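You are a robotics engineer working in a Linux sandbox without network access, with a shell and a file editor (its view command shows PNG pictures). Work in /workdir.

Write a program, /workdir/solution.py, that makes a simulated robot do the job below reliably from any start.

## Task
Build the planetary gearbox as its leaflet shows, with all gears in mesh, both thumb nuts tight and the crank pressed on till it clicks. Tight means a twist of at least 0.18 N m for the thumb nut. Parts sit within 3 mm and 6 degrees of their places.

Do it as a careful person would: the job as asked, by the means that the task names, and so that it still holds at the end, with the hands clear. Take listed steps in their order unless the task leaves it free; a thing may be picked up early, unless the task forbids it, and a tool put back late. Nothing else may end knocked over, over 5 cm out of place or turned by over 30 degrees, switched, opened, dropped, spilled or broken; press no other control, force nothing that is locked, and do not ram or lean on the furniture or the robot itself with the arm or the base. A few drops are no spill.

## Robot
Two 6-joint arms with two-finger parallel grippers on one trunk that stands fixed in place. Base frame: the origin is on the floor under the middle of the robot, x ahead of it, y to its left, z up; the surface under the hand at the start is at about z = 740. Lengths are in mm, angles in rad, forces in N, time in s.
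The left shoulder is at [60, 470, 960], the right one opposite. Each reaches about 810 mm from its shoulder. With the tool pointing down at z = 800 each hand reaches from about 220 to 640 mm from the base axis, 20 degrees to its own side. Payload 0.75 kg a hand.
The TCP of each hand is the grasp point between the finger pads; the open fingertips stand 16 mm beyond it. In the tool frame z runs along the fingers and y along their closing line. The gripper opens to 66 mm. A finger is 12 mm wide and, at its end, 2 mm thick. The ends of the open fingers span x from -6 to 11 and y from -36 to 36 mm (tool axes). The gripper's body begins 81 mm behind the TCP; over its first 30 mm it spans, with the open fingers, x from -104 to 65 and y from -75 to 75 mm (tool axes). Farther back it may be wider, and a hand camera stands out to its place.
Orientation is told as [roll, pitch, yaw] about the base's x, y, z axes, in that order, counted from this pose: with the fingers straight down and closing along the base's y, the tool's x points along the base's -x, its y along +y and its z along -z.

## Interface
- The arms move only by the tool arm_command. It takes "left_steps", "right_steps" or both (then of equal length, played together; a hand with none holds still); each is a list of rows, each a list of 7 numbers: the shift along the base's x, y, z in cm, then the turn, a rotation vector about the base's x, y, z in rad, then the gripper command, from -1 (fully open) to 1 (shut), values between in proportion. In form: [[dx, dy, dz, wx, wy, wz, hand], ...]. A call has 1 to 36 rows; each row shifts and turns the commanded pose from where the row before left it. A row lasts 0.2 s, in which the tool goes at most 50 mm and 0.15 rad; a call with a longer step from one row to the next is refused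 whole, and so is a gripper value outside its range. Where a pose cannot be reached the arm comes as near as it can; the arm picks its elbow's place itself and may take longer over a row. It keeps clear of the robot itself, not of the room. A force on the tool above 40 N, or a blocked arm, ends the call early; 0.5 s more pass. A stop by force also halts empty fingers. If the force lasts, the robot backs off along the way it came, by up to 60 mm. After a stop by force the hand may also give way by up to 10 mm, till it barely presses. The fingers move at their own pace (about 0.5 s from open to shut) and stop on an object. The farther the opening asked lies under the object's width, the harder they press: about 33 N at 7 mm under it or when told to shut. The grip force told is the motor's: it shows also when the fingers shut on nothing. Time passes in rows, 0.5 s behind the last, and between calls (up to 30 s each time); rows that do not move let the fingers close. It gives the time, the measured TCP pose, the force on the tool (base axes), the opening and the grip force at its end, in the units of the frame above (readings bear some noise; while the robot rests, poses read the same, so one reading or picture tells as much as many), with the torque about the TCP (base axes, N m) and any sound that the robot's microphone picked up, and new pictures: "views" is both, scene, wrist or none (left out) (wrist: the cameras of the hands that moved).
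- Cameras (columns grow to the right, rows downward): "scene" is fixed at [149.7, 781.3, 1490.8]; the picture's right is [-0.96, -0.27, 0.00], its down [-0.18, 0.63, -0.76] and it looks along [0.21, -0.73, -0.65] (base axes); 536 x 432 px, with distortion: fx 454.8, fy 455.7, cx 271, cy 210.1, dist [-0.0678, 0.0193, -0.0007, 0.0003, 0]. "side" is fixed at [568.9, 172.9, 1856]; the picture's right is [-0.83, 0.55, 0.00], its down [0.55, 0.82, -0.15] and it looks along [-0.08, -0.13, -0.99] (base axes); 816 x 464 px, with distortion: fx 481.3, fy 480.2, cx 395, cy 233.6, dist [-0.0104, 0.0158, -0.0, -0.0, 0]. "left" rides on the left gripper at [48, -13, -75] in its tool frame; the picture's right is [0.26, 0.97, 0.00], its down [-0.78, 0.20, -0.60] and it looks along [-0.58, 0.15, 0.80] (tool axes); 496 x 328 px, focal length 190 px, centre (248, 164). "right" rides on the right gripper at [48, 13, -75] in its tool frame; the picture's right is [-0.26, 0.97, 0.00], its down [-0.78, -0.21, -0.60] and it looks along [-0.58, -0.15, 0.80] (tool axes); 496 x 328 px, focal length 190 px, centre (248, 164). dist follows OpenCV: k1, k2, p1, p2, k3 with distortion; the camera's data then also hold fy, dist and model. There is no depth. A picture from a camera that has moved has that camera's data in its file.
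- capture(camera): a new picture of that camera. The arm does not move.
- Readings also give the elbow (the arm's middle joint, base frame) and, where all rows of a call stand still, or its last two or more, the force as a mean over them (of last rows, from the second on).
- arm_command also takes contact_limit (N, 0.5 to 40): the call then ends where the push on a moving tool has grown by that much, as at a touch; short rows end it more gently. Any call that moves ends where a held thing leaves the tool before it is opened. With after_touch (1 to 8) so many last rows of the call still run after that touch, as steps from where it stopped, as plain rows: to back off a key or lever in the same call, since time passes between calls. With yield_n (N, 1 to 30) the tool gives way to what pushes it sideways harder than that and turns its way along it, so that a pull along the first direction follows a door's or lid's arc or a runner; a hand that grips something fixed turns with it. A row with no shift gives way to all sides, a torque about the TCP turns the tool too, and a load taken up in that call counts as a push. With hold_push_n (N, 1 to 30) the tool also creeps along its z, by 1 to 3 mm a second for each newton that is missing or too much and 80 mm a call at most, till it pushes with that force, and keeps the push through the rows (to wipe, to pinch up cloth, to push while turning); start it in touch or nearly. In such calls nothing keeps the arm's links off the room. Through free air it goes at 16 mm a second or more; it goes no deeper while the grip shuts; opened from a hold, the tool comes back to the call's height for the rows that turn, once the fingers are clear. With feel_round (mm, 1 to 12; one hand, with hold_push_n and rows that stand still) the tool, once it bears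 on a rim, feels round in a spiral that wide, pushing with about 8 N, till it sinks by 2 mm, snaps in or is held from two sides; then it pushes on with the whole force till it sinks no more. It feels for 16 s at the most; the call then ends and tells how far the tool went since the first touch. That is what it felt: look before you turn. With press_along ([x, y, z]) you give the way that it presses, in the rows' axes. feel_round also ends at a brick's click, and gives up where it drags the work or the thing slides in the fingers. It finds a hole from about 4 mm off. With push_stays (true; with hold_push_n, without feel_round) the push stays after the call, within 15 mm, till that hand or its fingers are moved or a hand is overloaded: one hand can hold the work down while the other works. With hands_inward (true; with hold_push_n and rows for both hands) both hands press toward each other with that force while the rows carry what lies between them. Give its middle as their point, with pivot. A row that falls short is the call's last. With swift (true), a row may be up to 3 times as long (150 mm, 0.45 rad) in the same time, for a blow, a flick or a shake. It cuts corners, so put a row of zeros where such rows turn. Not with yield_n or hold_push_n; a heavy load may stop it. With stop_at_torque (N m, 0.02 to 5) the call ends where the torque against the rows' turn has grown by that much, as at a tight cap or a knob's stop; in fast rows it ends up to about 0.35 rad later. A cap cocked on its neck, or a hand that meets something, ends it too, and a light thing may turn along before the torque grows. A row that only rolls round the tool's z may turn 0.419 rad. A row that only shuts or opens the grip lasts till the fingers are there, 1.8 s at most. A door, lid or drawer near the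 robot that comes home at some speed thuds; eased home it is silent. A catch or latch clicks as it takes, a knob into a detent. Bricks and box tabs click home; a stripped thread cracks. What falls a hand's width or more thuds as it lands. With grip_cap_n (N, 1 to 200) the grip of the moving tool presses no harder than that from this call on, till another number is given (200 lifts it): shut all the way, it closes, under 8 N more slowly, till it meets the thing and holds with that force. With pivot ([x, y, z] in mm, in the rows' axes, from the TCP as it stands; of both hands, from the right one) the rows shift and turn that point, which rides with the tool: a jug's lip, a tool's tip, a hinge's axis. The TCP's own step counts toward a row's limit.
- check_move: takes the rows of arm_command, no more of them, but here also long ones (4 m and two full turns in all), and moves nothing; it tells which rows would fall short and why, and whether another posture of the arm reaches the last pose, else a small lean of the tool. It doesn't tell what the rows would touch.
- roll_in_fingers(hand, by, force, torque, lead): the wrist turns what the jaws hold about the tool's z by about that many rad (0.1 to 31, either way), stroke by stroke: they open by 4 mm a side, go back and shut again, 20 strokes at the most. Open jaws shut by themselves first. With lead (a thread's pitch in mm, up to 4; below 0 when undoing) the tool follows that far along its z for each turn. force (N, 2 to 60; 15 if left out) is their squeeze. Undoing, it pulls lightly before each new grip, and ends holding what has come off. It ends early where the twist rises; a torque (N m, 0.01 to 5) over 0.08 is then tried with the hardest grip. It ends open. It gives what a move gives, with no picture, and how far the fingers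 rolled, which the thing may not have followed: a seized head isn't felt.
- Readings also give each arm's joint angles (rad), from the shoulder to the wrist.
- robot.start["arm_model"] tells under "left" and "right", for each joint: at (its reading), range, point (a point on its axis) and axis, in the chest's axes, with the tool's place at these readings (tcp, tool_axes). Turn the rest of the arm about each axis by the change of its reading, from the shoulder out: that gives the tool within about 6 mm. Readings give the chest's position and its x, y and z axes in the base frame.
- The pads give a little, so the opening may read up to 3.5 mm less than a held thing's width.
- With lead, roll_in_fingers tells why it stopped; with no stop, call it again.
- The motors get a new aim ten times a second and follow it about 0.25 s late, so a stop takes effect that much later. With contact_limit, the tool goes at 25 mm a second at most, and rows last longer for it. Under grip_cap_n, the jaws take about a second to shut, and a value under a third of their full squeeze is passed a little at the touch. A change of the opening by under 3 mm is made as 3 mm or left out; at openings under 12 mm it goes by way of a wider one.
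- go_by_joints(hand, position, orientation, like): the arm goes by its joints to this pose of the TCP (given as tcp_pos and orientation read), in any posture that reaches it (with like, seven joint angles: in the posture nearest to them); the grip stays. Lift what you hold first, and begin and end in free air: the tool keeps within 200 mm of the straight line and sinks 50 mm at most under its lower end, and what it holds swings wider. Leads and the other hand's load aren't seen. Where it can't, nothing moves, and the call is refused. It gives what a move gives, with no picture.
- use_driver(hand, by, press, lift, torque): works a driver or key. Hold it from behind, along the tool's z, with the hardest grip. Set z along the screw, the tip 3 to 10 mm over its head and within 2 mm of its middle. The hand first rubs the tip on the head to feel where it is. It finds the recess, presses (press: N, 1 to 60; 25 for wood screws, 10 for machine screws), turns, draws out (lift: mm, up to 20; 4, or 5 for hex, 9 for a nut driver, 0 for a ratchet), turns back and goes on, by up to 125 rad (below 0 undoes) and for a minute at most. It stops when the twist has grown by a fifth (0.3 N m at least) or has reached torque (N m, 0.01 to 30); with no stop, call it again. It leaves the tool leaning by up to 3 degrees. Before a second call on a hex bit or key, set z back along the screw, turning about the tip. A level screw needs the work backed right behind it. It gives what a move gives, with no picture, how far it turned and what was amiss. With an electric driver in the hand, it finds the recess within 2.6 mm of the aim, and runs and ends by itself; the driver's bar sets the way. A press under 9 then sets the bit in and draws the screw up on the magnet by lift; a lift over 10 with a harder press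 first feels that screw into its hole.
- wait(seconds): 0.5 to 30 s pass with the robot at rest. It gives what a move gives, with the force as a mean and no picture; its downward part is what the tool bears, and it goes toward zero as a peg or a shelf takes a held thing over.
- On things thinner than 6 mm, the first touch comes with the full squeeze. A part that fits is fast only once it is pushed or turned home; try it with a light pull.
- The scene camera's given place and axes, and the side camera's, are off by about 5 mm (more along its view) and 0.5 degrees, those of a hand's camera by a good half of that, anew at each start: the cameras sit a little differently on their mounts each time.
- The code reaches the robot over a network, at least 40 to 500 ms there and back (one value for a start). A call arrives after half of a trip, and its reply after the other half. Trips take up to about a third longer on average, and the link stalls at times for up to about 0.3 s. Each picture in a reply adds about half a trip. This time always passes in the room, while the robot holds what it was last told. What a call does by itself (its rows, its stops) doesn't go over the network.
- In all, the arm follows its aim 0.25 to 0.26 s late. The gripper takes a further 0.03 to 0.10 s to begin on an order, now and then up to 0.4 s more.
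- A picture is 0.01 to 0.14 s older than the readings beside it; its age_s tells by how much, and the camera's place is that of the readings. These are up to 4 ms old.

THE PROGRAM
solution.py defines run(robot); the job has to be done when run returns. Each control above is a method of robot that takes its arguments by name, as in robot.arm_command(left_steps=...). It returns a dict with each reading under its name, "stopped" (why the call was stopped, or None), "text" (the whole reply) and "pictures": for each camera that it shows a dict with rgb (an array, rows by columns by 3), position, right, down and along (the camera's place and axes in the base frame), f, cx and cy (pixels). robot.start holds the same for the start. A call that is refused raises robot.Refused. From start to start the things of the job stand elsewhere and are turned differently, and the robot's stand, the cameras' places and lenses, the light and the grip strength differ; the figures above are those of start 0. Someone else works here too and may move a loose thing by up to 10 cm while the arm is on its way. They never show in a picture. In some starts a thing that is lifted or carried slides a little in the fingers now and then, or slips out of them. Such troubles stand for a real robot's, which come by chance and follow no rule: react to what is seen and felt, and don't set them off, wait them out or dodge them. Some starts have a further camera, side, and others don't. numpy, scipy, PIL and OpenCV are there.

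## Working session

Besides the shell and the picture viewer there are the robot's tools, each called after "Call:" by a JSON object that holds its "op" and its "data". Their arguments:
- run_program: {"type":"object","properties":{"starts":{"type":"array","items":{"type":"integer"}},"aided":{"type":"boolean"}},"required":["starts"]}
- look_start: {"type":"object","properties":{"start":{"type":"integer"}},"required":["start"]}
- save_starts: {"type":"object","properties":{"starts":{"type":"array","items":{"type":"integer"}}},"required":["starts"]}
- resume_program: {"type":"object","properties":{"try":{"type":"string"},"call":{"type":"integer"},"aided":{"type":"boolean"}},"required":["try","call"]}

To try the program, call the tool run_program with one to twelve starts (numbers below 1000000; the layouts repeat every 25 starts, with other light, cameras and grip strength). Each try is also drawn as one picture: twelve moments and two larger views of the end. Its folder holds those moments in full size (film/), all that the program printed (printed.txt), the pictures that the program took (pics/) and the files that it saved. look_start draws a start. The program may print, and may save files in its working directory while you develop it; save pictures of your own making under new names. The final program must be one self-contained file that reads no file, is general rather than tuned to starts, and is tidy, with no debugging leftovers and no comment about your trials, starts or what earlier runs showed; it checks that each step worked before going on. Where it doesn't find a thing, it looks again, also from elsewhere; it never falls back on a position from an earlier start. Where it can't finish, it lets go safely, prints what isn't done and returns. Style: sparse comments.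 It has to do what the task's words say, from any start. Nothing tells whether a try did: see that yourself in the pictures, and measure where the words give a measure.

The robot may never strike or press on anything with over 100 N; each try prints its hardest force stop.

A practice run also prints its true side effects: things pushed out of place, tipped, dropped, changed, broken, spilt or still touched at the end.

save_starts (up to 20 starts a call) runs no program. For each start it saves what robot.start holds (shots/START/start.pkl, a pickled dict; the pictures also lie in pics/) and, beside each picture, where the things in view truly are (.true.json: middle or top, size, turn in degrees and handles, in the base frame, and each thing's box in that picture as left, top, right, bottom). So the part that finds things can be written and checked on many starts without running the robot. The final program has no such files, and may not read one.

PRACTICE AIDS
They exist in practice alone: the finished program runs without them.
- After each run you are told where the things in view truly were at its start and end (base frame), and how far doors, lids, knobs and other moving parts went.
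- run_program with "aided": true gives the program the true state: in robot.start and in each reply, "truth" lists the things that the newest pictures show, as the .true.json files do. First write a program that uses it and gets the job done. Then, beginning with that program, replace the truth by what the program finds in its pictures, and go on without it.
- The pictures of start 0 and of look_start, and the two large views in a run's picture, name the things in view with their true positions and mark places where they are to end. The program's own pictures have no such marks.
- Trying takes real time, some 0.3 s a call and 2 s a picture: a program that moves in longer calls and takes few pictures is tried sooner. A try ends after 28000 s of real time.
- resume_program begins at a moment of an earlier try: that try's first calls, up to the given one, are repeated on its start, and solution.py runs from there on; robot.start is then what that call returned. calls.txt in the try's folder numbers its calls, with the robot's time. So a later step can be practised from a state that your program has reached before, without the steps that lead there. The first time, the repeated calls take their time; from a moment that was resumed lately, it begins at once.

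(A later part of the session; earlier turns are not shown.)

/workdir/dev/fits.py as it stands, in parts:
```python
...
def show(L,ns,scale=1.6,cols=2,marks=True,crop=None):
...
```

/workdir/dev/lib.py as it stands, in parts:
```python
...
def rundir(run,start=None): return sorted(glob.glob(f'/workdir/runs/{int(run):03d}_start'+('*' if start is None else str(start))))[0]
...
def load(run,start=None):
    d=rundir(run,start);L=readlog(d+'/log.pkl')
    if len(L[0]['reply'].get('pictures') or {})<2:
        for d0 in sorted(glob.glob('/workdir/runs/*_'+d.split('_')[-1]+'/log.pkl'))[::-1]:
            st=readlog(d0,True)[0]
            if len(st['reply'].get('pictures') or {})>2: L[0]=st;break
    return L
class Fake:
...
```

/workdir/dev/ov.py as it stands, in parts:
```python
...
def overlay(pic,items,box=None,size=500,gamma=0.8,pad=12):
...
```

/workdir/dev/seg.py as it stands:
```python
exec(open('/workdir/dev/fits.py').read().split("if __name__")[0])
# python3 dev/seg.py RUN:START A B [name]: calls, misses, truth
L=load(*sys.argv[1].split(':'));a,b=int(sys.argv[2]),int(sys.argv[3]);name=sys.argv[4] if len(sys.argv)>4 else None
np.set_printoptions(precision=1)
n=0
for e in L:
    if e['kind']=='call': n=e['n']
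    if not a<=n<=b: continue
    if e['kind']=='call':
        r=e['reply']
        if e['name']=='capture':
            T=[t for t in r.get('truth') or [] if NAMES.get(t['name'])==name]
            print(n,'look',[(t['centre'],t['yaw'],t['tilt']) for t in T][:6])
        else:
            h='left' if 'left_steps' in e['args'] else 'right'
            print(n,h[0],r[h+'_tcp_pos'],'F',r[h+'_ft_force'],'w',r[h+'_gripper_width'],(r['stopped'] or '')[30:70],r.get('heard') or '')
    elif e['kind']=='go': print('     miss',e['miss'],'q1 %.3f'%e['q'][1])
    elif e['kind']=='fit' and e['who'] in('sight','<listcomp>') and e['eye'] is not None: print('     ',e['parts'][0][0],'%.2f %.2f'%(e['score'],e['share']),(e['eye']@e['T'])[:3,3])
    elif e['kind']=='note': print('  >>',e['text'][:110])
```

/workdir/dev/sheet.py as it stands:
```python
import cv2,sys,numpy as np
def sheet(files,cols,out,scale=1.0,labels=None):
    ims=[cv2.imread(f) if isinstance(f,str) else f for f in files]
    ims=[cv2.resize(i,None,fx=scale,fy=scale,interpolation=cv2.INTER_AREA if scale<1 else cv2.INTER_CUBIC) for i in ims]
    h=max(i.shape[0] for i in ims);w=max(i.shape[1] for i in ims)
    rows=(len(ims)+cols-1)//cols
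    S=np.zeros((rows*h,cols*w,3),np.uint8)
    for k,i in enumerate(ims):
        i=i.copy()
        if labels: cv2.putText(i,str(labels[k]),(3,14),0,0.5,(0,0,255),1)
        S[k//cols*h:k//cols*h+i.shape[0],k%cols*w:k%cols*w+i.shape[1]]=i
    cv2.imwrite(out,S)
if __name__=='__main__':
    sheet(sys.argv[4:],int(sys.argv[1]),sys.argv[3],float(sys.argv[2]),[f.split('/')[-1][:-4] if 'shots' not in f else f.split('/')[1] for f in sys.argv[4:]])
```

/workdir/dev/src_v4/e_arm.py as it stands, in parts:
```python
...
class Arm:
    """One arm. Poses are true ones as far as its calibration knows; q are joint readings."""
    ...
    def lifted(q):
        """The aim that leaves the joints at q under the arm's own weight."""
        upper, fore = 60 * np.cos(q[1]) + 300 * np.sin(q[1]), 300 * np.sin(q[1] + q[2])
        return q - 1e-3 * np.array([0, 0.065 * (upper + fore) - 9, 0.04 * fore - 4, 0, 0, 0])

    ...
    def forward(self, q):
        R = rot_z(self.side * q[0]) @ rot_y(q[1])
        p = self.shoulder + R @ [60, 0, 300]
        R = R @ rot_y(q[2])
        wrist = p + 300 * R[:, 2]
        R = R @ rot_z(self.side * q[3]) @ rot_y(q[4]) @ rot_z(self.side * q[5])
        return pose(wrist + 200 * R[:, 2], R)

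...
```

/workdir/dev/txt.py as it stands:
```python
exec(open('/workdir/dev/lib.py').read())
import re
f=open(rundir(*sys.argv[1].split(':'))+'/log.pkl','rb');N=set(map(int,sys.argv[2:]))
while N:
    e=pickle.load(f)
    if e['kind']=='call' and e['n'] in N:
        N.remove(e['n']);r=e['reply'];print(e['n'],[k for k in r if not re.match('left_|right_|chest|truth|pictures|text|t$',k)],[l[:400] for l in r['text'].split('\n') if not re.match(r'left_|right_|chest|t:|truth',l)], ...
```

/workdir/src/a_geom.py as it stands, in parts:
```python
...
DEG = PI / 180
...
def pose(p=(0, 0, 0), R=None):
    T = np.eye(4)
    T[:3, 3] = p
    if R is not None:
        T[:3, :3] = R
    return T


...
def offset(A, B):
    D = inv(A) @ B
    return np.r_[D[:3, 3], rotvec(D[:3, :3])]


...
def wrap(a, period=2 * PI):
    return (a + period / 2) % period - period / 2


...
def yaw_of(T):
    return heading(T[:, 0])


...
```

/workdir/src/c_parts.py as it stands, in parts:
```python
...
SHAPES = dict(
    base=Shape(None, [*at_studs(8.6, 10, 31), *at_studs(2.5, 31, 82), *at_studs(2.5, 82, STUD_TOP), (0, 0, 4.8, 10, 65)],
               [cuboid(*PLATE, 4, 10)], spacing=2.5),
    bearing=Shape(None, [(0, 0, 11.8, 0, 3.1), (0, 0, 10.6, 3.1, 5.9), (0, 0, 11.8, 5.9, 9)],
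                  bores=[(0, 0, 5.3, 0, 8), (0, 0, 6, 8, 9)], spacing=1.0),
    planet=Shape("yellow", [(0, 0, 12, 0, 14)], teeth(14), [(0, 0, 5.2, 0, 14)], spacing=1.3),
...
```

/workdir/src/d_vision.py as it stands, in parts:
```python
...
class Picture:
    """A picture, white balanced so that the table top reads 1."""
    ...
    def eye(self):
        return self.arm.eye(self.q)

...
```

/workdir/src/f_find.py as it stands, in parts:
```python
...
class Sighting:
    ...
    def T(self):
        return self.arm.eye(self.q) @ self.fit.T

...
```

```bash
cd /workdir; cat dev/zoom.py dev/fits.py dev/loc.py | cut -c1-260; python3 dev/seg.py 35:24 416 447 planet | cut -c1-150 | grep -v "miss \[" | tail -32
```

```text
exec(open('/workdir/dev/fits.py').read().split("if __name__")[0])
# python3 dev/zoom.py name half RUN:START:n ... : raw and overlay, cropped round the part
name,half=sys.argv[1],int(sys.argv[2]);ims=[];ov=[];lab=[];cache={}
for spec in sys.argv[3:]:
    r,s,n=spec.split(':');n=int(n)
    if (r,s) not in cache: cache={(r,s):load(r,s)}
    L=cache[r,s];e=shots(L)[n];pic=Picture(e['reply']['pictures'][e['args']['camera']])
    f=max((f for f in L if f['kind']=='fit' and f['n']==n and any(nm==name for nm,_ in f['parts'])),key=lambda f:f['score'])
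    T=f['T']@next(p for nm,p in f['parts'] if nm==name);c=pic.project(apply(T,(SHAPES[name].low+SHAPES[name].high)/2));k=130/half
    def crop(im,z): return cv2.getRectSubPix(im,(260,260),tuple(float(v) for v in (c+0.5)*z))
    ims.append(crop(cv2.resize(pic.raw[:,:,::-1].astype(np.uint8),None,fx=k,fy=k,interpolation=cv2.INTER_CUBIC),k))
    ov.append(crop(overlay(pic,[(SHAPES[name],T)],box=k),k));lab.append(f"{s}:{n} {f['score']:.2f}")
sheet(ims+ov,len(ims),'/workdir/dev/v/a.png',labels=lab*2)
exec(open('/workdir/dev/lib.py').read())
def shots(L):
    return {e['n']:e for e in L if e['kind']=='call' and e['name']=='capture'}
def show(L,ns,scale=1.6,cols=2,marks=True,crop=None):
    S=shots(L);ims=[];lab=[]
    for n in ns:
        e=S[n];h=e['args']['camera'];pic=Picture(e['reply']['pictures'][h])
        items=[(SHAPES[nm],f['T']@p) for f in L if f['kind']=='fit' and f['n']==n and f['who'] in('locate','check_hold','sight','seated') for nm,p in f['parts']] if marks else []
        im=overlay(pic,items,box=scale)
        if crop: im=im[int(crop[1]*scale):int(crop[3]*scale),int(crop[0]*scale):int(crop[2]*scale)]
        ims.append(im);lab.append(n)
    sheet(ims,cols,'/workdir/dev/v/a.png',labels=lab)
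def table(L,a=0,b=9999):
    for f in L:
        if f['kind']=='fit' and a<=f['n']<=b and f['who'] in('locate','check_hold'):
            W=f['eye']@f['T'] if f['who']=='locate' else f['mount']@f['T'];d=offset(f['T0'],f['T'])
            print(f['n'],f['who'][:5],f['parts'][0][0],'sc %.2f sh %.2f n%d'%(f['score'],f['share'],f['count']),W[:3,3],'yaw %.1f'%(yaw_of(W)/DEG),'d',d[:3],d[3:]/DEG)
if __name__=='__main__':
    r=sys.argv[1].split(':');L=load(*r)
    if sys.argv[2]=='t': table(L,*map(int,sys.argv[3:]))
    else: show(L,list(map(int,sys.argv[3:])),marks=sys.argv[2]=='m')
exec(open('/workdir/dev/lib.py').read())
L=load(*sys.argv[1].split(':'));a,b=int(sys.argv[2]),int(sys.argv[3]);np.set_printoptions(precision=1)
n=0
for e in L:
    if e['kind']=='call': n=e['n']
    if not a<=n<=b: continue
    if e['kind']=='call' and e['name']=='capture':
        t=e['reply'].get('truth') or [];bs=[x for x in t if NAMES.get(x['name'])=='base']
        print(n,'truth',[(NAMES[x['name']][:3],*x['centre'][:2],x['yaw']) for x in t if bs and NAMES.get(x['name']) in sys.argv[4:] and norm(np.array(x['centre'][:2])-bs[0]['centre'][:2])<70])
    elif e['kind']=='fit' and e['who'] in('locate','check_hold'):
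        W=e['eye']@e['T']@(e['parts'][0][1]);print('    ',e['parts'][0][0],'%.2f %.2f'%(e['score'],e['share']),W[:3,3],round(yaw_of(W)/DEG,1))
    elif e['kind']=='go': print('     miss',e['miss'])
    elif e['kind']=='note': print('  >>',e['text'][:110])
418 r [389.3, -30.3, 822.2] F [-2.2, -3.9, 1.4] w 32.2  
419 r [390.9, -30.8, 822.1] F [0.3, -0.3, 0.9] w 32.2  
420 r [391.8, -32.1, 822.0] F [-2.0, -3.4, -0.1] w 32.2  
421 r [390.7, -32.3, 821.3] F [-6.2, -9.1, 0.5] w 32.2  
422 r [390.7, -30.5, 822.3] F [-3.9, -5.6, 1.0] w 32.2  
423 r [390.5, -28.3, 823.1] F [0.3, -0.9, -3.6] w 32.2  
424 look [([691.0, -169.0, 747.0], -167.0, 0), ([388.0, -26.0, 808.0], 118.0, 1), ([340.0, -16.0, 783.0], -62.0, 0), ([567.0, -284.0, 747.0], -101.0, 
425 r [389.9, -27.0, 815.7] F [1.2, 1.5, 2.6] w 32.2  
426 r [394.3, -30.5, 815.8] F [-3.4, -3.1, 0.5] w 32.2  
427 r [389.7, -25.5, 819.0] F [4.9, 7.1, -1.9] w 32.2  
428 r [391.6, -30.4, 816.4] F [-5.0, -7.2, -0.8] w 32.2  
429 r [390.5, -27.9, 817.2] F [-4.7, -7.7, 0.7] w 32.2  
430 r [395.1, -28.5, 817.2] F [4.1, 4.3, -0.2] w 32.2  
431 look [([691.0, -169.0, 747.0], -167.0, 0), ([393.0, -27.0, 802.0], 118.0, 0), ([340.0, -16.0, 783.0], -62.0, 0), ([567.0, -284.0, 747.0], -101.0, 
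432 r [389.3, -29.6, 815.0] F [6.5, 8.5, -1.8] w 32.2  
433 r [389.5, -30.1, 815.0] F [-2.2, -4.6, -0.8] w 32.2  
434 r [391.2, -27.7, 819.3] F [-5.9, -7.3, 0.2] w 32.2  
435 r [392.0, -28.1, 816.9] F [1.8, 1.4, 1.8] w 32.2  
436 r [390.7, -27.5, 819.9] F [-3.7, -5.2, -0.6] w 32.2  
437 r [390.3, -28.2, 814.4] F [4.2, 6.1, -0.2] w 32.2  
438 look [([691.0, -169.0, 747.0], -167.0, 0), ([388.0, -27.0, 799.0], 117.0, 1), ([340.0, -16.0, 783.0], -62.0, 0), ([567.0, -284.0, 747.0], -101.0, 
439 r [391.2, -27.3, 817.4] F [-5.2, -7.9, 0.8] w 32.2  
440 r [391.8, -27.4, 817.4] F [3.7, 4.7, -0.7] w 32.2  
441 r [391.7, -28.0, 817.0] F [2.1, 3.0, -1.2] w 32.2  
442 r [391.5, -27.1, 816.9] F [3.9, 5.7, -1.6] w 32.2  
443 r [391.6, -28.4, 817.0] F [-5.8, -7.1, 1.1] w 32.2  
444 r [392.0, -27.2, 810.8] F [-0.1, -0.6, 2.4] w 32.2  
445 r [392.6, -26.8, 809.6] F [-1.9, -2.5, 9.1] w 32.2  
446 r [391.2, -26.7, 809.6] F [-1.4, -1.9, 6.5] w 32.2  
  >> [446] feel ['the right tool went since the first touch: [-1.5, 0.1, 0.0]'] True
447 r [390.5, -27.4, 811.9] F [-5.3, -7.6, 0.6] w 32.2  the force on the tool changed by as muc 
  >> [447] STOP stopped in row 1 (right hand): the force on the tool changed by as much as was asked; the commanded
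```

```bash
cd /workdir; cat > dev/gos.py <<'EOF'
exec(open('/workdir/dev/lib.py').read())
f=open(rundir(*sys.argv[1].split(':'))+'/log.pkl','rb');a,b=int(sys.argv[2]),int(sys.argv[3]);n=0
I=lambda v:' '.join('%4d'%round(1e3*x) for x in v[:5])
while n<=b:
    e=pickle.load(f)
    if e['kind']=='call': n=e['n']
    if e['kind']=='go' and a<=n<=b: print(n,'want',I(e['want']-e['q0']),'|got',I(e['q']-e['q0']),'|lag',I(Arm.lifted(e['q'])-e['aim']),'|play',I((e['lag'][0]-e['lag'][1])/2)[:14],'mid',I(e['lag'].mean(0))[:14])
EOF
python3 dev/gos.py 35:24 416 445; python3 dev/txt.py 35:24 430; python3 dev/loc.py 35:24 416 446 base green
```

```text
416 want  107   94 -558    6  464 |got   97   63 -510   56  453 |lag  -21  -31   70   17  -47 |play    6   13    9 mid   -4   13   31
418 want    4   77   -3  -33  -78 |got   -4   72   19   -7  -91 |lag  -20  -20   61   26  -36 |play    6   13    7 mid   -6   -2   32
419 want    8    5  -22  -25   13 |got    0    1   -1   -8   -1 |lag  -20  -20   52   26  -35 |play    6   13    6 mid   -6   -3   25
420 want    9    5  -21  -18   15 |got    0    1   -1   -9    3 |lag  -24  -21   60   24  -38 |play    7   13    8 mid   -9   -4   32
421 want    8    4  -20   -9   11 |got    3    3   -4   -4    7 |lag  -25  -20   64   23  -34 |play    8   14    9 mid  -11   -5   39
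422 want    5    1  -16   -4    4 |got    4    3   -9   -5    4 |lag  -23  -17   60   20  -32 |play    8   14    9 mid  -13   -6   44
423 want    2   -2   -7    0    0 |got    2    0   -2    1   -5 |lag  -22   10   60   17  -33 |play    9   14    9 mid  -14   -5   46
425 want    5    6    8  -14  -19 |got    7    3   20  -15  -35 |lag  -19  -22   51   20  -41 |play    9   14    9 mid  -14   -4   48
426 want   -3    3  -12    0   16 |got  -12    4   -9    5   11 |lag  -14  -19   63   21  -41 |play    8   14    7 mid  -13   -6   52
427 want    9   -1   -3   -5    5 |got   14   -5   -1   -6   -1 |lag  -18    4   63   19  -44 |play    7   14    8 mid  -16   -5   53
428 want   -5    4   -2    0    7 |got  -10    4    2    7    9 |lag  -13  -21   66   19  -38 |play    6   13    8 mid  -14   -7   54
429 want    6    1   -4   -6   -2 |got    6    1   -5   -5   -1 |lag  -21  -20   64   22  -32 |play    6   14    9 mid  -16   -7   55
430 want    0    0    0   -1   -1 |got   -7    2   -4    1   -7 |lag  -17   -4   51   23  -39 |play    6   14    9 mid  -16   -7   55
432 want    4   -5    8    7    1 |got    3   -8   23   11   -6 |lag  -24    4   61   20  -47 |play    5   14    9 mid  -18   -7   55
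433 want    1    3  -15   -4    6 |got    1   -1    1   -4    0 |lag  -23  -24   82   23  -49 |play    5   13    7 mid  -18   -8   60
434 want    0    3  -16    0    6 |got    0    2  -19    1   12 |lag  -19  -24   71   22  -41 |play    5   14    9 mid  -18   -9   65
435 want    0    1    3   -1   -5 |got    0    1    6   -5  -10 |lag  -18  -23   58   19  -43 |play    5   14    8 mid  -18   -9   64
436 want    0    0   -3    4    5 |got    1    0  -10    6   16 |lag  -18  -10   65   19  -33 |play    5   14    8 mid  -18   -9   65
437 want    0    0    7   -2  -11 |got   -1    1   17    2  -21 |lag  -14   -8   64   25  -47 |play    5   14    7 mid  -18   -9   62
439 want    3    1  -11  -12   11 |got    4    1  -13  -12   12 |lag  -23  -23   69   23  -41 |play    5   14    6 mid  -18   -9   65
440 want   -1    0    2    0   -1 |got   -1    0    1    0   -2 |lag  -14   -9   57   21  -42 |play    5   14    6 mid  -18   -9   65
441 want    0    0    1    0    1 |got   -1    0    2    0    0 |lag  -19   -9   58   19  -43 |play    5   14    6 mid  -18   -9   64
442 want    1    0    0    0    1 |got    2   -1    2   -1   -5 |lag  -22  -10   66   20  -48 |play    5   14    6 mid  -18   -9   64
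443 want   -1    1   -2    1    6 |got   -2    0    0    0    5 |lag  -14  -24   71   18  -45 |play    5   14    6 mid  -18   -9   64
444 want    1   12    5    1  -17 |got    0   13   -3    2  -11 |lag  -24  -23   51   19  -36 |play    5   14    6 mid  -18   -9   65
445 want    1    8   12   -1  -19 |got   -1    1    2    0   -7 |lag  -24  -30   49   24  -30 |play    5   14    6 mid  -18   -9   65
430 ['stopped', "right joints allow a turn about the tool's z of"] ["right joints allow a turn about the tool's z of: [1.222, -4.712]"] {'right_steps': 2} [[0.922, 0.864, 0.0, 1.021, 0.002, 1.248, 1.73]]
     miss [-7.5 -3.4  3.1]
417 truth [('bas', 366.0, -2.0, -159.0), ('gre', 372.0, -5.0, -31.0)]
     planet 0.71 0.84 [379.4 -27.7 845.4] -120.6
     miss [-1.9 -2.3 -3.2]
     miss [-0.3 -2.8 -3.3]
     miss [ 0.6 -4.1 -3.5]
     miss [-0.5 -4.3 -4.2]
     miss [-0.5 -2.5 -3.2]
     miss [-0.7 -0.3 -2.4]
424 truth [('bas', 366.0, -2.0, -159.0), ('gre', 372.0, -5.0, -31.0)]
     planet 0.67 0.84 [387.4 -24.5 801.3] -121.3
     miss [-1.1  1.  -1.6]
     miss [ 3.3 -2.5 -1.5]
     miss [-1.3  2.5  1.7]
     miss [ 0.6 -2.4 -0.9]
     miss [-0.5  0.1 -0.1]
     miss [ 4.1 -0.5 -0.1]
431 truth [('bas', 366.0, -2.0, -159.0), ('gre', 372.0, -5.0, -31.0)]
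     planet 0.69 0.84 [391.9 -25.2 795.5] -121.6
     miss [-1.9 -1.8 -2.6]
     miss [-1.7 -2.3 -2.6]
     miss [-0.   0.1  1.7]
     miss [ 0.8 -0.3 -0.7]
     miss [-0.5  0.3  2.3]
     miss [-0.9 -0.4 -3.2]
438 truth [('bas', 366.0, -2.0, -159.0), ('gre', 372.0, -5.0, -31.0)]
     planet 0.68 0.84 [387.3 -24.3 793.1] -123.1
     miss [-0.   0.5  0.5]
     miss [0.6 0.4 0.5]
     miss [ 0.5 -0.2  0.1]
     miss [ 0.3  0.7 -0. ]
     miss [ 0.4 -0.6  0.1]
     miss [0.8 0.6 1.8]
     miss [1.4 1.  6.8]
  >> [445] lower planet short 7.7 miss [-1.4 -1. ] F [-1.9 -2.5  9.1]
  >> [446] feel ['the right tool went since the first touch: [-1.5, 0.1, 0.0]'] True
```

```bash
cd /workdir; cat > dev/lagc.py <<'EOF'
exec(open('/workdir/dev/lib.py').read())
f=open(rundir(*sys.argv[1].split(':'))+'/log.pkl','rb');h=sys.argv[2];a,b=int(sys.argv[3]),int(sys.argv[4]);n=0;arm=Arm(Fake(pickle.load(f)['reply']),h);buf=[];out=[]
while n<=b:
    try: e=pickle.load(f)
    except EOFError: break
    if e['kind']=='call':
        n=e['n']
        if a<=n and h+'_steps' in e['args'] and (e['reply']['stopped'] or 'hold_push_n' in e['args']): out.append(f"\n[{n} {'feel' if 'hold_push_n' in e['args'] else 'stop'}]");buf=[]
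    if e['kind']=='go' and a<=n<=b and e['hand']==h and e['free']:
        buf.append(offset(pose(arm.forward(e['aim'])[:3,3],np.eye(3)),pose(arm.forward(Arm.lifted(e['q']))[:3,3]))[:3])
        if len(buf)==8: out.append(f"{n}:({','.join('%.0f'%v for v in np.mean(buf,0))})");buf=[]
print(' '.join(out))
EOF
python3 dev/lagc.py 35:24 right 100 700; python3 dev/lagc.py 35:24 left 100 1150;  python3 dev/lagc.py 35:22 right 100 800; python3 dev/txt.py 35:24 262 263
```

```text
154:(0,1,2) 166:(-0,2,-1) 177:(-1,1,-3) 186:(-0,0,0) 207:(0,-0,1) 225:(-2,1,-4) 238:(-0,1,1) 247:(1,-1,-4) 
[262 feel] 
[263 stop] 274:(1,0,-1) 337:(-2,-1,-5) 350:(-2,-0,-4) 360:(-1,-0,-1) 
[364 feel] 
[365 stop] 375:(1,-12,-14) 384:(2,-11,-13) 397:(3,-11,-14) 408:(1,-12,-15) 419:(2,-10,-12) 428:(1,-10,-11) 437:(1,-10,-11) 
[446 feel] 
[447 stop] 457:(-4,-2,-18) 466:(-3,-4,-16) 
[476 feel] 
[477 stop] 487:(-0,-4,-14) 496:(-2,-5,-17) 
[507 feel] 
[508 stop] 518:(2,-8,-12) 527:(2,-9,-19) 
[538 feel] 
[539 stop] 578:(-1,-1,-3) 594:(0,-2,-3) 606:(-1,-2,-3) 616:(-1,-0,-1) 
[625 feel] 
[626 stop] 637:(-1,-2,-3) 
[642 feel] 
[643 stop] 653:(-2,-4,-17) 663:(-3,-4,-15) 
[669 feel] 
[670 stop] 680:(-3,-4,-18) 689:(-1,-5,-21) 
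[697 feel] 
[698 stop]
131:(-1,-0,-0) 141:(-4,0,-17) 292:(-0,1,-11) 304:(-0,-2,-1) 314:(-1,-2,-5) 323:(0,-2,-4) 
[327 feel] 561:(-1,-0,-5) 714:(0,2,-8) 730:(2,1,-3) 892:(-0,1,-1) 1017:(1,2,-4) 1029:(4,2,-4) 1038:(2,3,-7) 
[1046 feel] 
[1047 stop] 1057:(2,1,-4) 
[1066 feel] 
[1067 stop] 1078:(-2,1,3) 1092:(-4,2,-3) 1103:(-4,3,-5) 1113:(-0,4,-4) 1129:(-1,3,-1) 1138:(-6,1,-5) 1147:(8,-26,8)
109:(-1,-4,-17) 146:(-2,0,-3) 182:(2,-0,-1) 198:(-0,-0,-1) 210:(1,1,-1) 222:(1,1,1) 231:(-1,2,-1) 252:(1,0,-1) 266:(2,4,9) 
[278 feel] 333:(-1,-2,-6) 345:(-2,-1,-2) 
[352 feel] 368:(1,-0,-2) 384:(1,-0,-4) 395:(1,-0,-5) 409:(0,-1,-2) 418:(-1,0,-3) 
[427 feel] 440:(-2,-1,-6) 451:(0,-0,-1) 461:(0,-0,-4) 524:(-0,-1,-6) 536:(-2,0,-2) 546:(1,-2,-3) 560:(-0,-0,-1) 578:(-2,1,-6) 591:(-1,-1,-2) 601:(-1,-2,-5) 
[610 feel] 623:(-2,-1,-7) 642:(0,-2,-4) 654:(1,-2,-5) 663:(-1,1,0) 680:(-2,2,-4) 697:(-2,0,-12) 712:(1,1,2) 
[722 feel] 735:(0,-1,-4) 747:(1,0,-4) 
[759 feel] 769:(0,-1,-6) 787:(-3,-1,-10)
262 ['stopped', "right joints allow a turn about the tool's z of", 'the right tool went since the first touch'] ["right joints allow a turn about the tool's z of: [2.967, -3.142]", 'the right tool went since the first touch: [-3.5, 0.2, 0.0]'] {'right_steps': 5, 'hold_push_n': 5, 'feel_round': 4} [[0.976, 0.962, 0.0, 0.935, -0.014, 1.243, 0.086]]
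263 ['stopped', "right joints allow a turn about the tool's z of", 'stopped in row 1 (right hand)'] ["right joints allow a turn about the tool's z of: [2.967, -3.142]", "stopped in row 1 (right hand): the force on the tool changed by as much as was asked; the commanded pose now lies on the row's line, as far along as the tool got"] {'right_steps': 7, 'contact_limit': 0.5} [[0.976, 0.962, 0.0, 0.934, -0.014, 1.246, 0.082]]
```

```bash
cd /workdir; cat > dev/stage.py <<'EOF'
exec(open('/workdir/dev/lib.py').read())
f=open(rundir(*sys.argv[1].split(':'))+'/log.pkl','rb');a,b=int(sys.argv[2]),int(sys.argv[3]);n=0;S=[];tr=None
def flush():
    if S: k=int(np.argmax([s for _,s,_ in S]));print(n,tr,'est %.0f'%S[k][0],'from %.0f'%S[0][0],''.join('%d'%min(9,s*10) for _,s,_ in S),'%.2f sh %.2f'%S[k][1:],base);S.clear()
while n<=b:
    e=pickle.load(f)
    if e['kind']=='call':
        flush();n=e['n'];T={t['name']:t for t in e['reply'].get('truth') or []};base=''
        c=[T[k] for k in('geared carrier','pulley carrier') if k in T and T[k]['centre'][2]>770 and T[k]['centre'][2]<795]
        if c and 'gearbox base' in T: tr=round(wrap(c[0]['yaw']-T['gearbox base']['yaw'],120)),T['gearbox base']['yaw']
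    if e['kind']=='fit' and a<=n and e['parts'][0][0] in('green','red') and e['spread'][0]==0.3: S.append((wrap(yaw_of(e['parts'][0][1])/DEG,120),e['score'],e['share']))
    if e['kind']=='fit' and a<=n and e['who']=='match_gearbox' and not base: base='base %.2f %.0f'%(e['score'],yaw_of(e['eye']@e['T'])/DEG)
EOF
python3 dev/stage.py 35:24 286 480
```

```text
288 (0, -159.0) est -0 from -9 3333334455544333322 0.55 sh 0.89 base 0.85 -159
303 (0, -159.0) est -0 from -9 3333334566654433333 0.64 sh 0.86 base 0.78 -159
307 (0, -159.0) est -0 from -9 3333344556554433333 0.63 sh 0.83 base 0.79 -158
311 (0, -159.0) est -0 from -9 3333334556554433333 0.61 sh 0.84 base 0.81 -159
318 (0, -159.0) est -0 from -9 3333334455554333333 0.59 sh 0.82 base 0.79 -159
331 (0, -159.0) est 9 from -9 1111111111101111111 0.14 sh 0.88 base 0.29 -160
347 (0, -159.0) est -6 from -9 1111110000000000000 0.16 sh 0.24 base 0.61 -165
349 (0, -159.0) est -5 from -9 0000100000000000000 0.10 sh 0.26 base 0.58 -165
352 (0, -159.0) est -5 from -9 0001110000000000001 0.11 sh 0.26 base 0.56 -165
356 (0, -159.0) est -4 from -9 0001110010000000001 0.11 sh 0.26 base 0.55 -165
367 (1, -159.0) est -4 from -9 1112222111011000000 0.21 sh 0.29 base 0.59 -165
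373 (1, -159.0) est -4 from -9 0000011000000000000 0.11 sh 0.29 base 0.58 -165
380 (1, -159.0) est -4 from -9 0000000000000000000 0.10 sh 0.26 base 0.56 -165
387 (1, -159.0) est -4 from -9 0000000000000000000 0.09 sh 0.27 base 0.54 -165
398 (8, -159.0) est 1 from -9 1111111123333211111 0.36 sh 0.61 base 0.59 -164
417 (8, -159.0) est 1 from -8 1111111122221111111 0.28 sh 0.77 base 0.55 -164
424 (8, -159.0) est 1 from -8 0111111123332111111 0.37 sh 0.67 base 0.51 -164
431 (8, -159.0) est 2 from -8 0111111123332111111 0.38 sh 0.67 base 0.48 -164
438 (8, -159.0) est 2 from -7 1111111233321111111 0.39 sh 0.68 base 0.52 -164
449 (6, -159.0) est 1 from -7 1111112332221111111 0.34 sh 0.70 base 0.53 -164
456 (6, -159.0) est 1 from -8 1111111233321111111 0.39 sh 0.66 base 0.50 -164
463 (6, -159.0) est 1 from -8 1111111233321111111 0.40 sh 0.66 base 0.51 -164
468 (6, -159.0) est 1 from -8 1111111233321111111 0.39 sh 0.68 base 0.51 -164
479 (3, -158.0) est -0 from -8 1111122232211111111 0.31 sh 0.74 base 0.53 -164
```

```bash
cd /workdir; cat > dev/show.py <<'EOF'
exec(open('/workdir/dev/lib.py').read())
# show.py m|r RUN:START n... : pictures with the best fit of each kind drawn
def grab(rs,ns):
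    f=open(rundir(*rs.split(':'))+'/log.pkl','rb');S={};F={};n=0
    while n<=max(ns):
        try: e=pickle.load(f)
        except EOFError: break
        if e['kind']=='call':
            n=e['n']
            if n in ns and e['name']=='capture': S[n]=e
        if e['kind']=='fit' and n in ns:
            k=(n,e['parts'][0][0])
            if k not in F or e['score']>F[k]['score']: F[k]=e
    return S,F
if __name__=='__main__':
    ims=[];lab=[];sc=float(os.environ.get('SC',1.3));rs=None;jobs=[]
    for a in sys.argv[2:]:
        if ':' in a: jobs.append((a,[]))
        else: jobs[-1][1].append(int(a))
    for rs,ns in jobs:
        S,F=grab(rs,ns)
        for n in S:
            pic=Picture(S[n]['reply']['pictures'][S[n]['args']['camera']])
            items=[(SHAPES[nm],f['T']@p) for (m,_),f in F.items() if m==n for nm,p in f['parts']] if sys.argv[1]=='m' else []
            ims.append(overlay(pic,items,box=sc));lab.append(f'{rs} {n}')
    sheet(ims,2,'/workdir/dev/v/a.png',labels=lab)
EOF
python3 dev/show.py m 35:24 311 318 331 347; python3 dev/loc.py 35:24 300 331 base ring | grep -v "miss \[" | cut -c1-140;  python3 dev/seg.py 35:24 318 330 | grep -v look | cut -c1-100
```

```text
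300 truth [('bas', 369.0, 0.0, -159.0)]
  >> [301] pick ring left lean 0 at [645.  213.2 739.6] w 10.9 cost 4.6
303 truth [('bas', 369.0, 0.0, -159.0), ('rin', 366.0, -2.0, 19.0)]
     ring 0.70 0.37 [365.5   1.1 855.3] 19.8
307 truth [('bas', 369.0, 0.0, -159.0), ('rin', 368.0, -2.0, 21.0)]
     ring 0.70 0.36 [367.8   1.  844.2] 21.5
311 truth [('bas', 369.0, 0.0, -159.0), ('rin', 369.0, -1.0, 21.0)]
     ring 0.69 0.37 [369.    1.7 837.9] 21.5
318 truth [('bas', 369.0, 0.0, -159.0), ('rin', 369.0, -2.0, 21.0)]
     ring 0.44 0.38 [368.7   1.5 838.7] 22.0
  >> [318] slid ring [-0.1  0.2 -0. ] [-0.5  0.8  2.1]
  >> [327] STOP stopped in row 5 (left hand): it sank and bears again, or is held from two sides; the commanded pos
  >> [327] feel ['the left tool went since the first touch: [3.4, -0.4, -48.6]'] False
  >> [327] inserted ring [ 2.1  4.4 -0.9]
331 truth [('bas', 367.0, 0.0, -159.0), ('rin', 369.0, -6.0, 15.0)]
  >> [331] stands ring -0.2 [369.0, -6.0, 781.0] yaw 15.0 tilt 0 z [771.0, 791.0]
  >> [331] STEP 5 the planet
  >> [318] slid ring [-0.1  0.2 -0. ] [-0.5  0.8  2.1]
319 l [329.6, 26.3, 865.7] F [1.9, -4.4, -2.3] w 10.9  
     miss [ 2.  -1.3  1. ] q1 0.648
320 l [328.6, 25.9, 866.0] F [2.1, -2.7, -1.8] w 10.9  
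     miss [ 1.  -1.7  1.3] q1 0.648
321 l [328.1, 28.3, 864.4] F [-0.3, -1.8, -2.1] w 10.9  
     miss [ 0.5  0.7 -0.3] q1 0.647
322 l [327.3, 26.9, 866.7] F [-0.4, 2.5, -3.4] w 10.9  
     miss [-0.2 -0.7  2. ] q1 0.648
323 l [328.7, 25.6, 867.0] F [2.5, -5.5, -1.7] w 10.9  
     miss [ 1.1 -2.   2.3] q1 0.645
324 l [329.2, 26.5, 859.6] F [-0.5, 0.4, 3.0] w 10.6  
     miss [ 1.6 -1.1  0.6] q1 0.657
325 l [329.1, 26.4, 854.6] F [0.3, -1.0, 4.2] w 10.9  
     miss [ 1.5 -1.2  3. ] q1 0.663
326 l [329.1, 25.9, 851.2] F [-1.1, 0.6, 7.5] w 10.9  
     miss [ 1.4 -1.7  4.6] q1 0.666
  >> [326] lower ring short 51.5 miss [-1.4  1.7] F [-1.1  0.6  7.5]
327 l [333.2, 24.8, 803.4] F [1.3, -0.5, 2.0] w 10.9 it sank and bears again, or is held from 
  >> [327] STOP stopped in row 5 (left hand): it sank and bears again, or is held from two sides; th
  >> [327] feel ['the left tool went since the first touch: [3.4, -0.4, -48.6]'] False
  >> [327] inserted ring [ 2.1  4.4 -0.9]
328 l [333.2, 24.8, 803.4] F [1.4, -1.9, 2.1] w 10.9  
329 l [333.1, 24.5, 803.4] F [1.4, -1.4, -0.1] w 16.8  
330 l [332.3, 26.8, 881.7] F [0.4, -0.9, -3.2] w 16.8  
     miss [-0.1  2.2 -4.2] q1 0.688
```

View /workdir/dev/v/a.png

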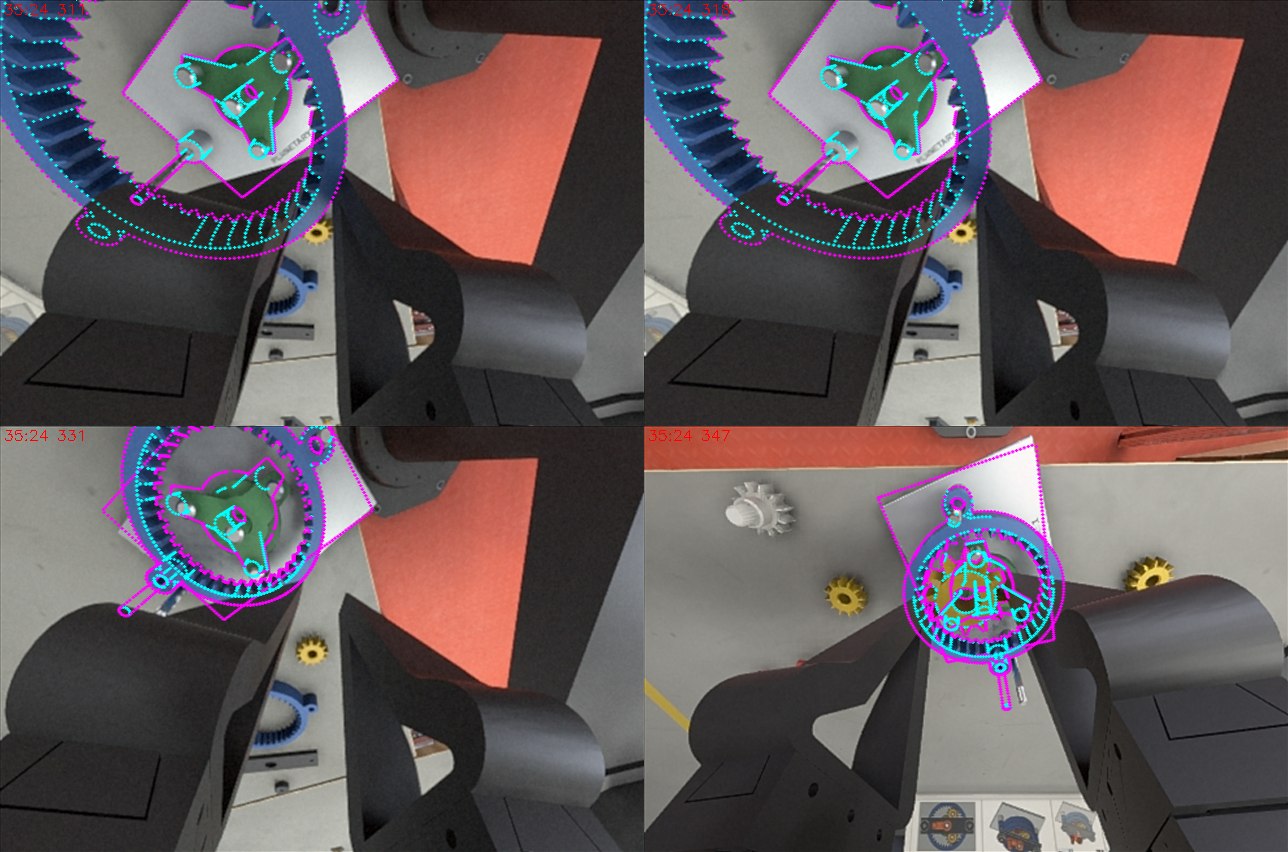

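```bash
cd /workdir && wc -l src/*.py && cat src/a_geom.py src/c_parts.py
```

```text
   97 src/a_geom.py
  134 src/b_shape.py
   50 src/c_parts.py
  160 src/d_vision.py
  276 src/e_arm.py
  224 src/f_find.py
  374 src/g_bench.py
  424 src/h_job.py
 1739 total
"""Builds the planetary gearbox with two soft arms, guided by the hand cameras."""
import functools
import itertools

import cv2
import numpy as np
from scipy.spatial import ConvexHull
from scipy.spatial.transform import Rotation

PI = np.pi
DEG = PI / 180
TABLE = 740.0
UP = np.array([0.0, 0.0, 1.0])
DOWN = np.diag([-1.0, 1.0, -1.0])
norm = np.linalg.norm


# ---------------------------------------------------------------- poses

def rot(w):
    return cv2.Rodrigues(np.asarray(w, float))[0]


def rotvec(R):
    axis = np.array([R[2, 1] - R[1, 2], R[0, 2] - R[2, 0], R[1, 0] - R[0, 1]]) / 2
    cosine = (np.trace(R) - 1) / 2
    return unit(axis) * np.arctan2(norm(axis), cosine) if cosine > -0.9 else Rotation.from_matrix(R).as_rotvec()


def rot_y(a):
    return rot([0, a, 0])


def rot_z(a):
    return rot([0, 0, a])


def pose(p=(0, 0, 0), R=None):
    T = np.eye(4)
    T[:3, 3] = p
    if R is not None:
        T[:3, :3] = R
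    return T


def flat_pose(x, y, z=TABLE, yaw=0.0):
    return pose([x, y, z], rot_z(yaw))


def inv(T):
    return pose(-T[:3, :3].T @ T[:3, 3], T[:3, :3].T)


def apply(T, P):
    return np.asarray(P, float) @ T[:3, :3].T + T[:3, 3]


def nudged(T, x):
    """T shifted by x[:3] and turned by x[3:], in its own axes."""
    return T @ pose(x[:3], rot(x[3:]))


def offset(A, B):
    D = inv(A) @ B
    return np.r_[D[:3, 3], rotvec(D[:3, :3])]


def shifted(T, d):
    return pose(d) @ T


def turned(T, w, about):
    return pose(about) @ pose(R=rot(w)) @ pose(-np.asarray(about, float)) @ T


def unit(v):
    return v / (norm(v, axis=-1, keepdims=True) + 1e-12)


def wrap(a, period=2 * PI):
    return (a + period / 2) % period - period / 2


def heading(v):
    return np.arctan2(v[1], v[0])


def yaw_of(T):
    return heading(T[:, 0])


def on_table(T):
    return flat_pose(*T[:2, 3], yaw=yaw_of(T))


def polar(r, a):
    return np.array([r * np.cos(a), r * np.sin(a), 0.0])


# ---------------------------------------------------------------- the parts

STUD_X, STUD_TOP = 62.0, 92.0
PLATE = np.array([77.3, 54.3])
PINS = np.array([polar(30, k * 2 * PI / 3) for k in range(3)])
CARRIERS = ("green", "red")


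def cuboid(x, y, z0, z1):
    return slab([(-x, -y), (x, -y), (x, y), (-x, y)], z0, z1)


def teeth(height):
    return around(tooth(11.5, 17.1, 2.2, 0.6, height, 1.4, 0.9), 12)


def carrier_arms(z0, z1):
    return around(slab([(5, -12), (5, 12), (37.3, -6.3), (37.3, 6.3)], z0, z1), 3)


def at_pins(z0, z1):
    return [(x, y, 5, z0, z1) for x, y, _ in PINS]


def at_studs(r, z0, z1):
    return [(x, 0, r, z0, z1) for x in (-STUD_X, STUD_X)]


SHAPES = dict(
    base=Shape(None, [*at_studs(8.6, 10, 31), *at_studs(2.5, 31, 82), *at_studs(2.5, 82, STUD_TOP), (0, 0, 4.8, 10, 65)],
               [cuboid(*PLATE, 4, 10)], spacing=2.5),
    bearing=Shape(None, [(0, 0, 11.8, 0, 3.1), (0, 0, 10.6, 3.1, 5.9), (0, 0, 11.8, 5.9, 9)],
                  bores=[(0, 0, 5.3, 0, 8), (0, 0, 6, 8, 9)], spacing=1.0),
    planet=Shape("yellow", [(0, 0, 12, 0, 14)], teeth(14), [(0, 0, 5.2, 0, 14)], spacing=1.3),
    ring=Shape("blue", [(0, 0, 54.5, 0, 20), *at_studs(8.3, 0, 20)], around(tooth(48.3, 43, 3.1, 0.7, 20, 1.8, 0.6), 36),
               [(0, 0, 47.8, 0, 20), *at_studs(3.9, 0, 20)], spacing=2.2),
    green=Shape("green", [(0, 0, 23.7, 0, 12), (0, 0, 16, 12, 17)], carrier_arms(12, 17), [(0, 0, 5.2, 0, 17)], at_pins(17, 29)),
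    red=Shape("red", [(0, 0, 12, 0, 15), (0, 0, 16, 15, 20)], carrier_arms(15, 20) + teeth(16), [(0, 0, 5.2, 0, 20)], at_pins(20, 32.2)),
    sun=Shape(None, [(0, 0, 12, 0, 15), (0, 0, 9, 15, 25), (0, 0, 6, 25, 36)], teeth(15), spacing=1.3),
    bridge=Shape("glossy black", [], [cuboid(72, 18, 0, 8)], [(0, 0, 9.5, 0, 8), *at_studs(3.2, 0, 8)], spacing=2.0),
    nut=Shape("glossy black", [(0, 0, 12.5, 4, 14)], [], [(0, 0, 3.3, 0, 14)], [(0, 0, 8, 0, 4)], spacing=1.0),
    crank=Shape("orange", [(0, 0, 12, 0, 11.5), (34.2, 0, 8.2, 0, 7.8), (34.2, 0, 7, 7.8, 30.4)],
                [slab([(8, -8.4), (8, 8.4), (34.2, -8.2), (34.2, 8.2)], 0, 7.8)], [(0, 0, 6.4, 0, 11.5)], spacing=1.2))
PERIOD = dict(base=PI, bearing=0, planet=PI / 6, ring=PI, green=2 * PI / 3, red=2 * PI / 3, sun=PI / 6, bridge=PI, nut=0, crank=2 * PI)
COUNT = dict(base=1, bearing=1, planet=6, ring=2, green=1, red=1, sun=1, bridge=1, nut=2, crank=1)
# How the parts can lie on the table: upright, but the crank also on either side.
RESTS = {name: [np.eye(4)] for name in SHAPES}
RESTS["crank"] += [pose([0, 0, 12], rot_y(6.8 * DEG) @ rot([side * 92 * DEG, 0, 0])) for side in (-1, 1)]
```

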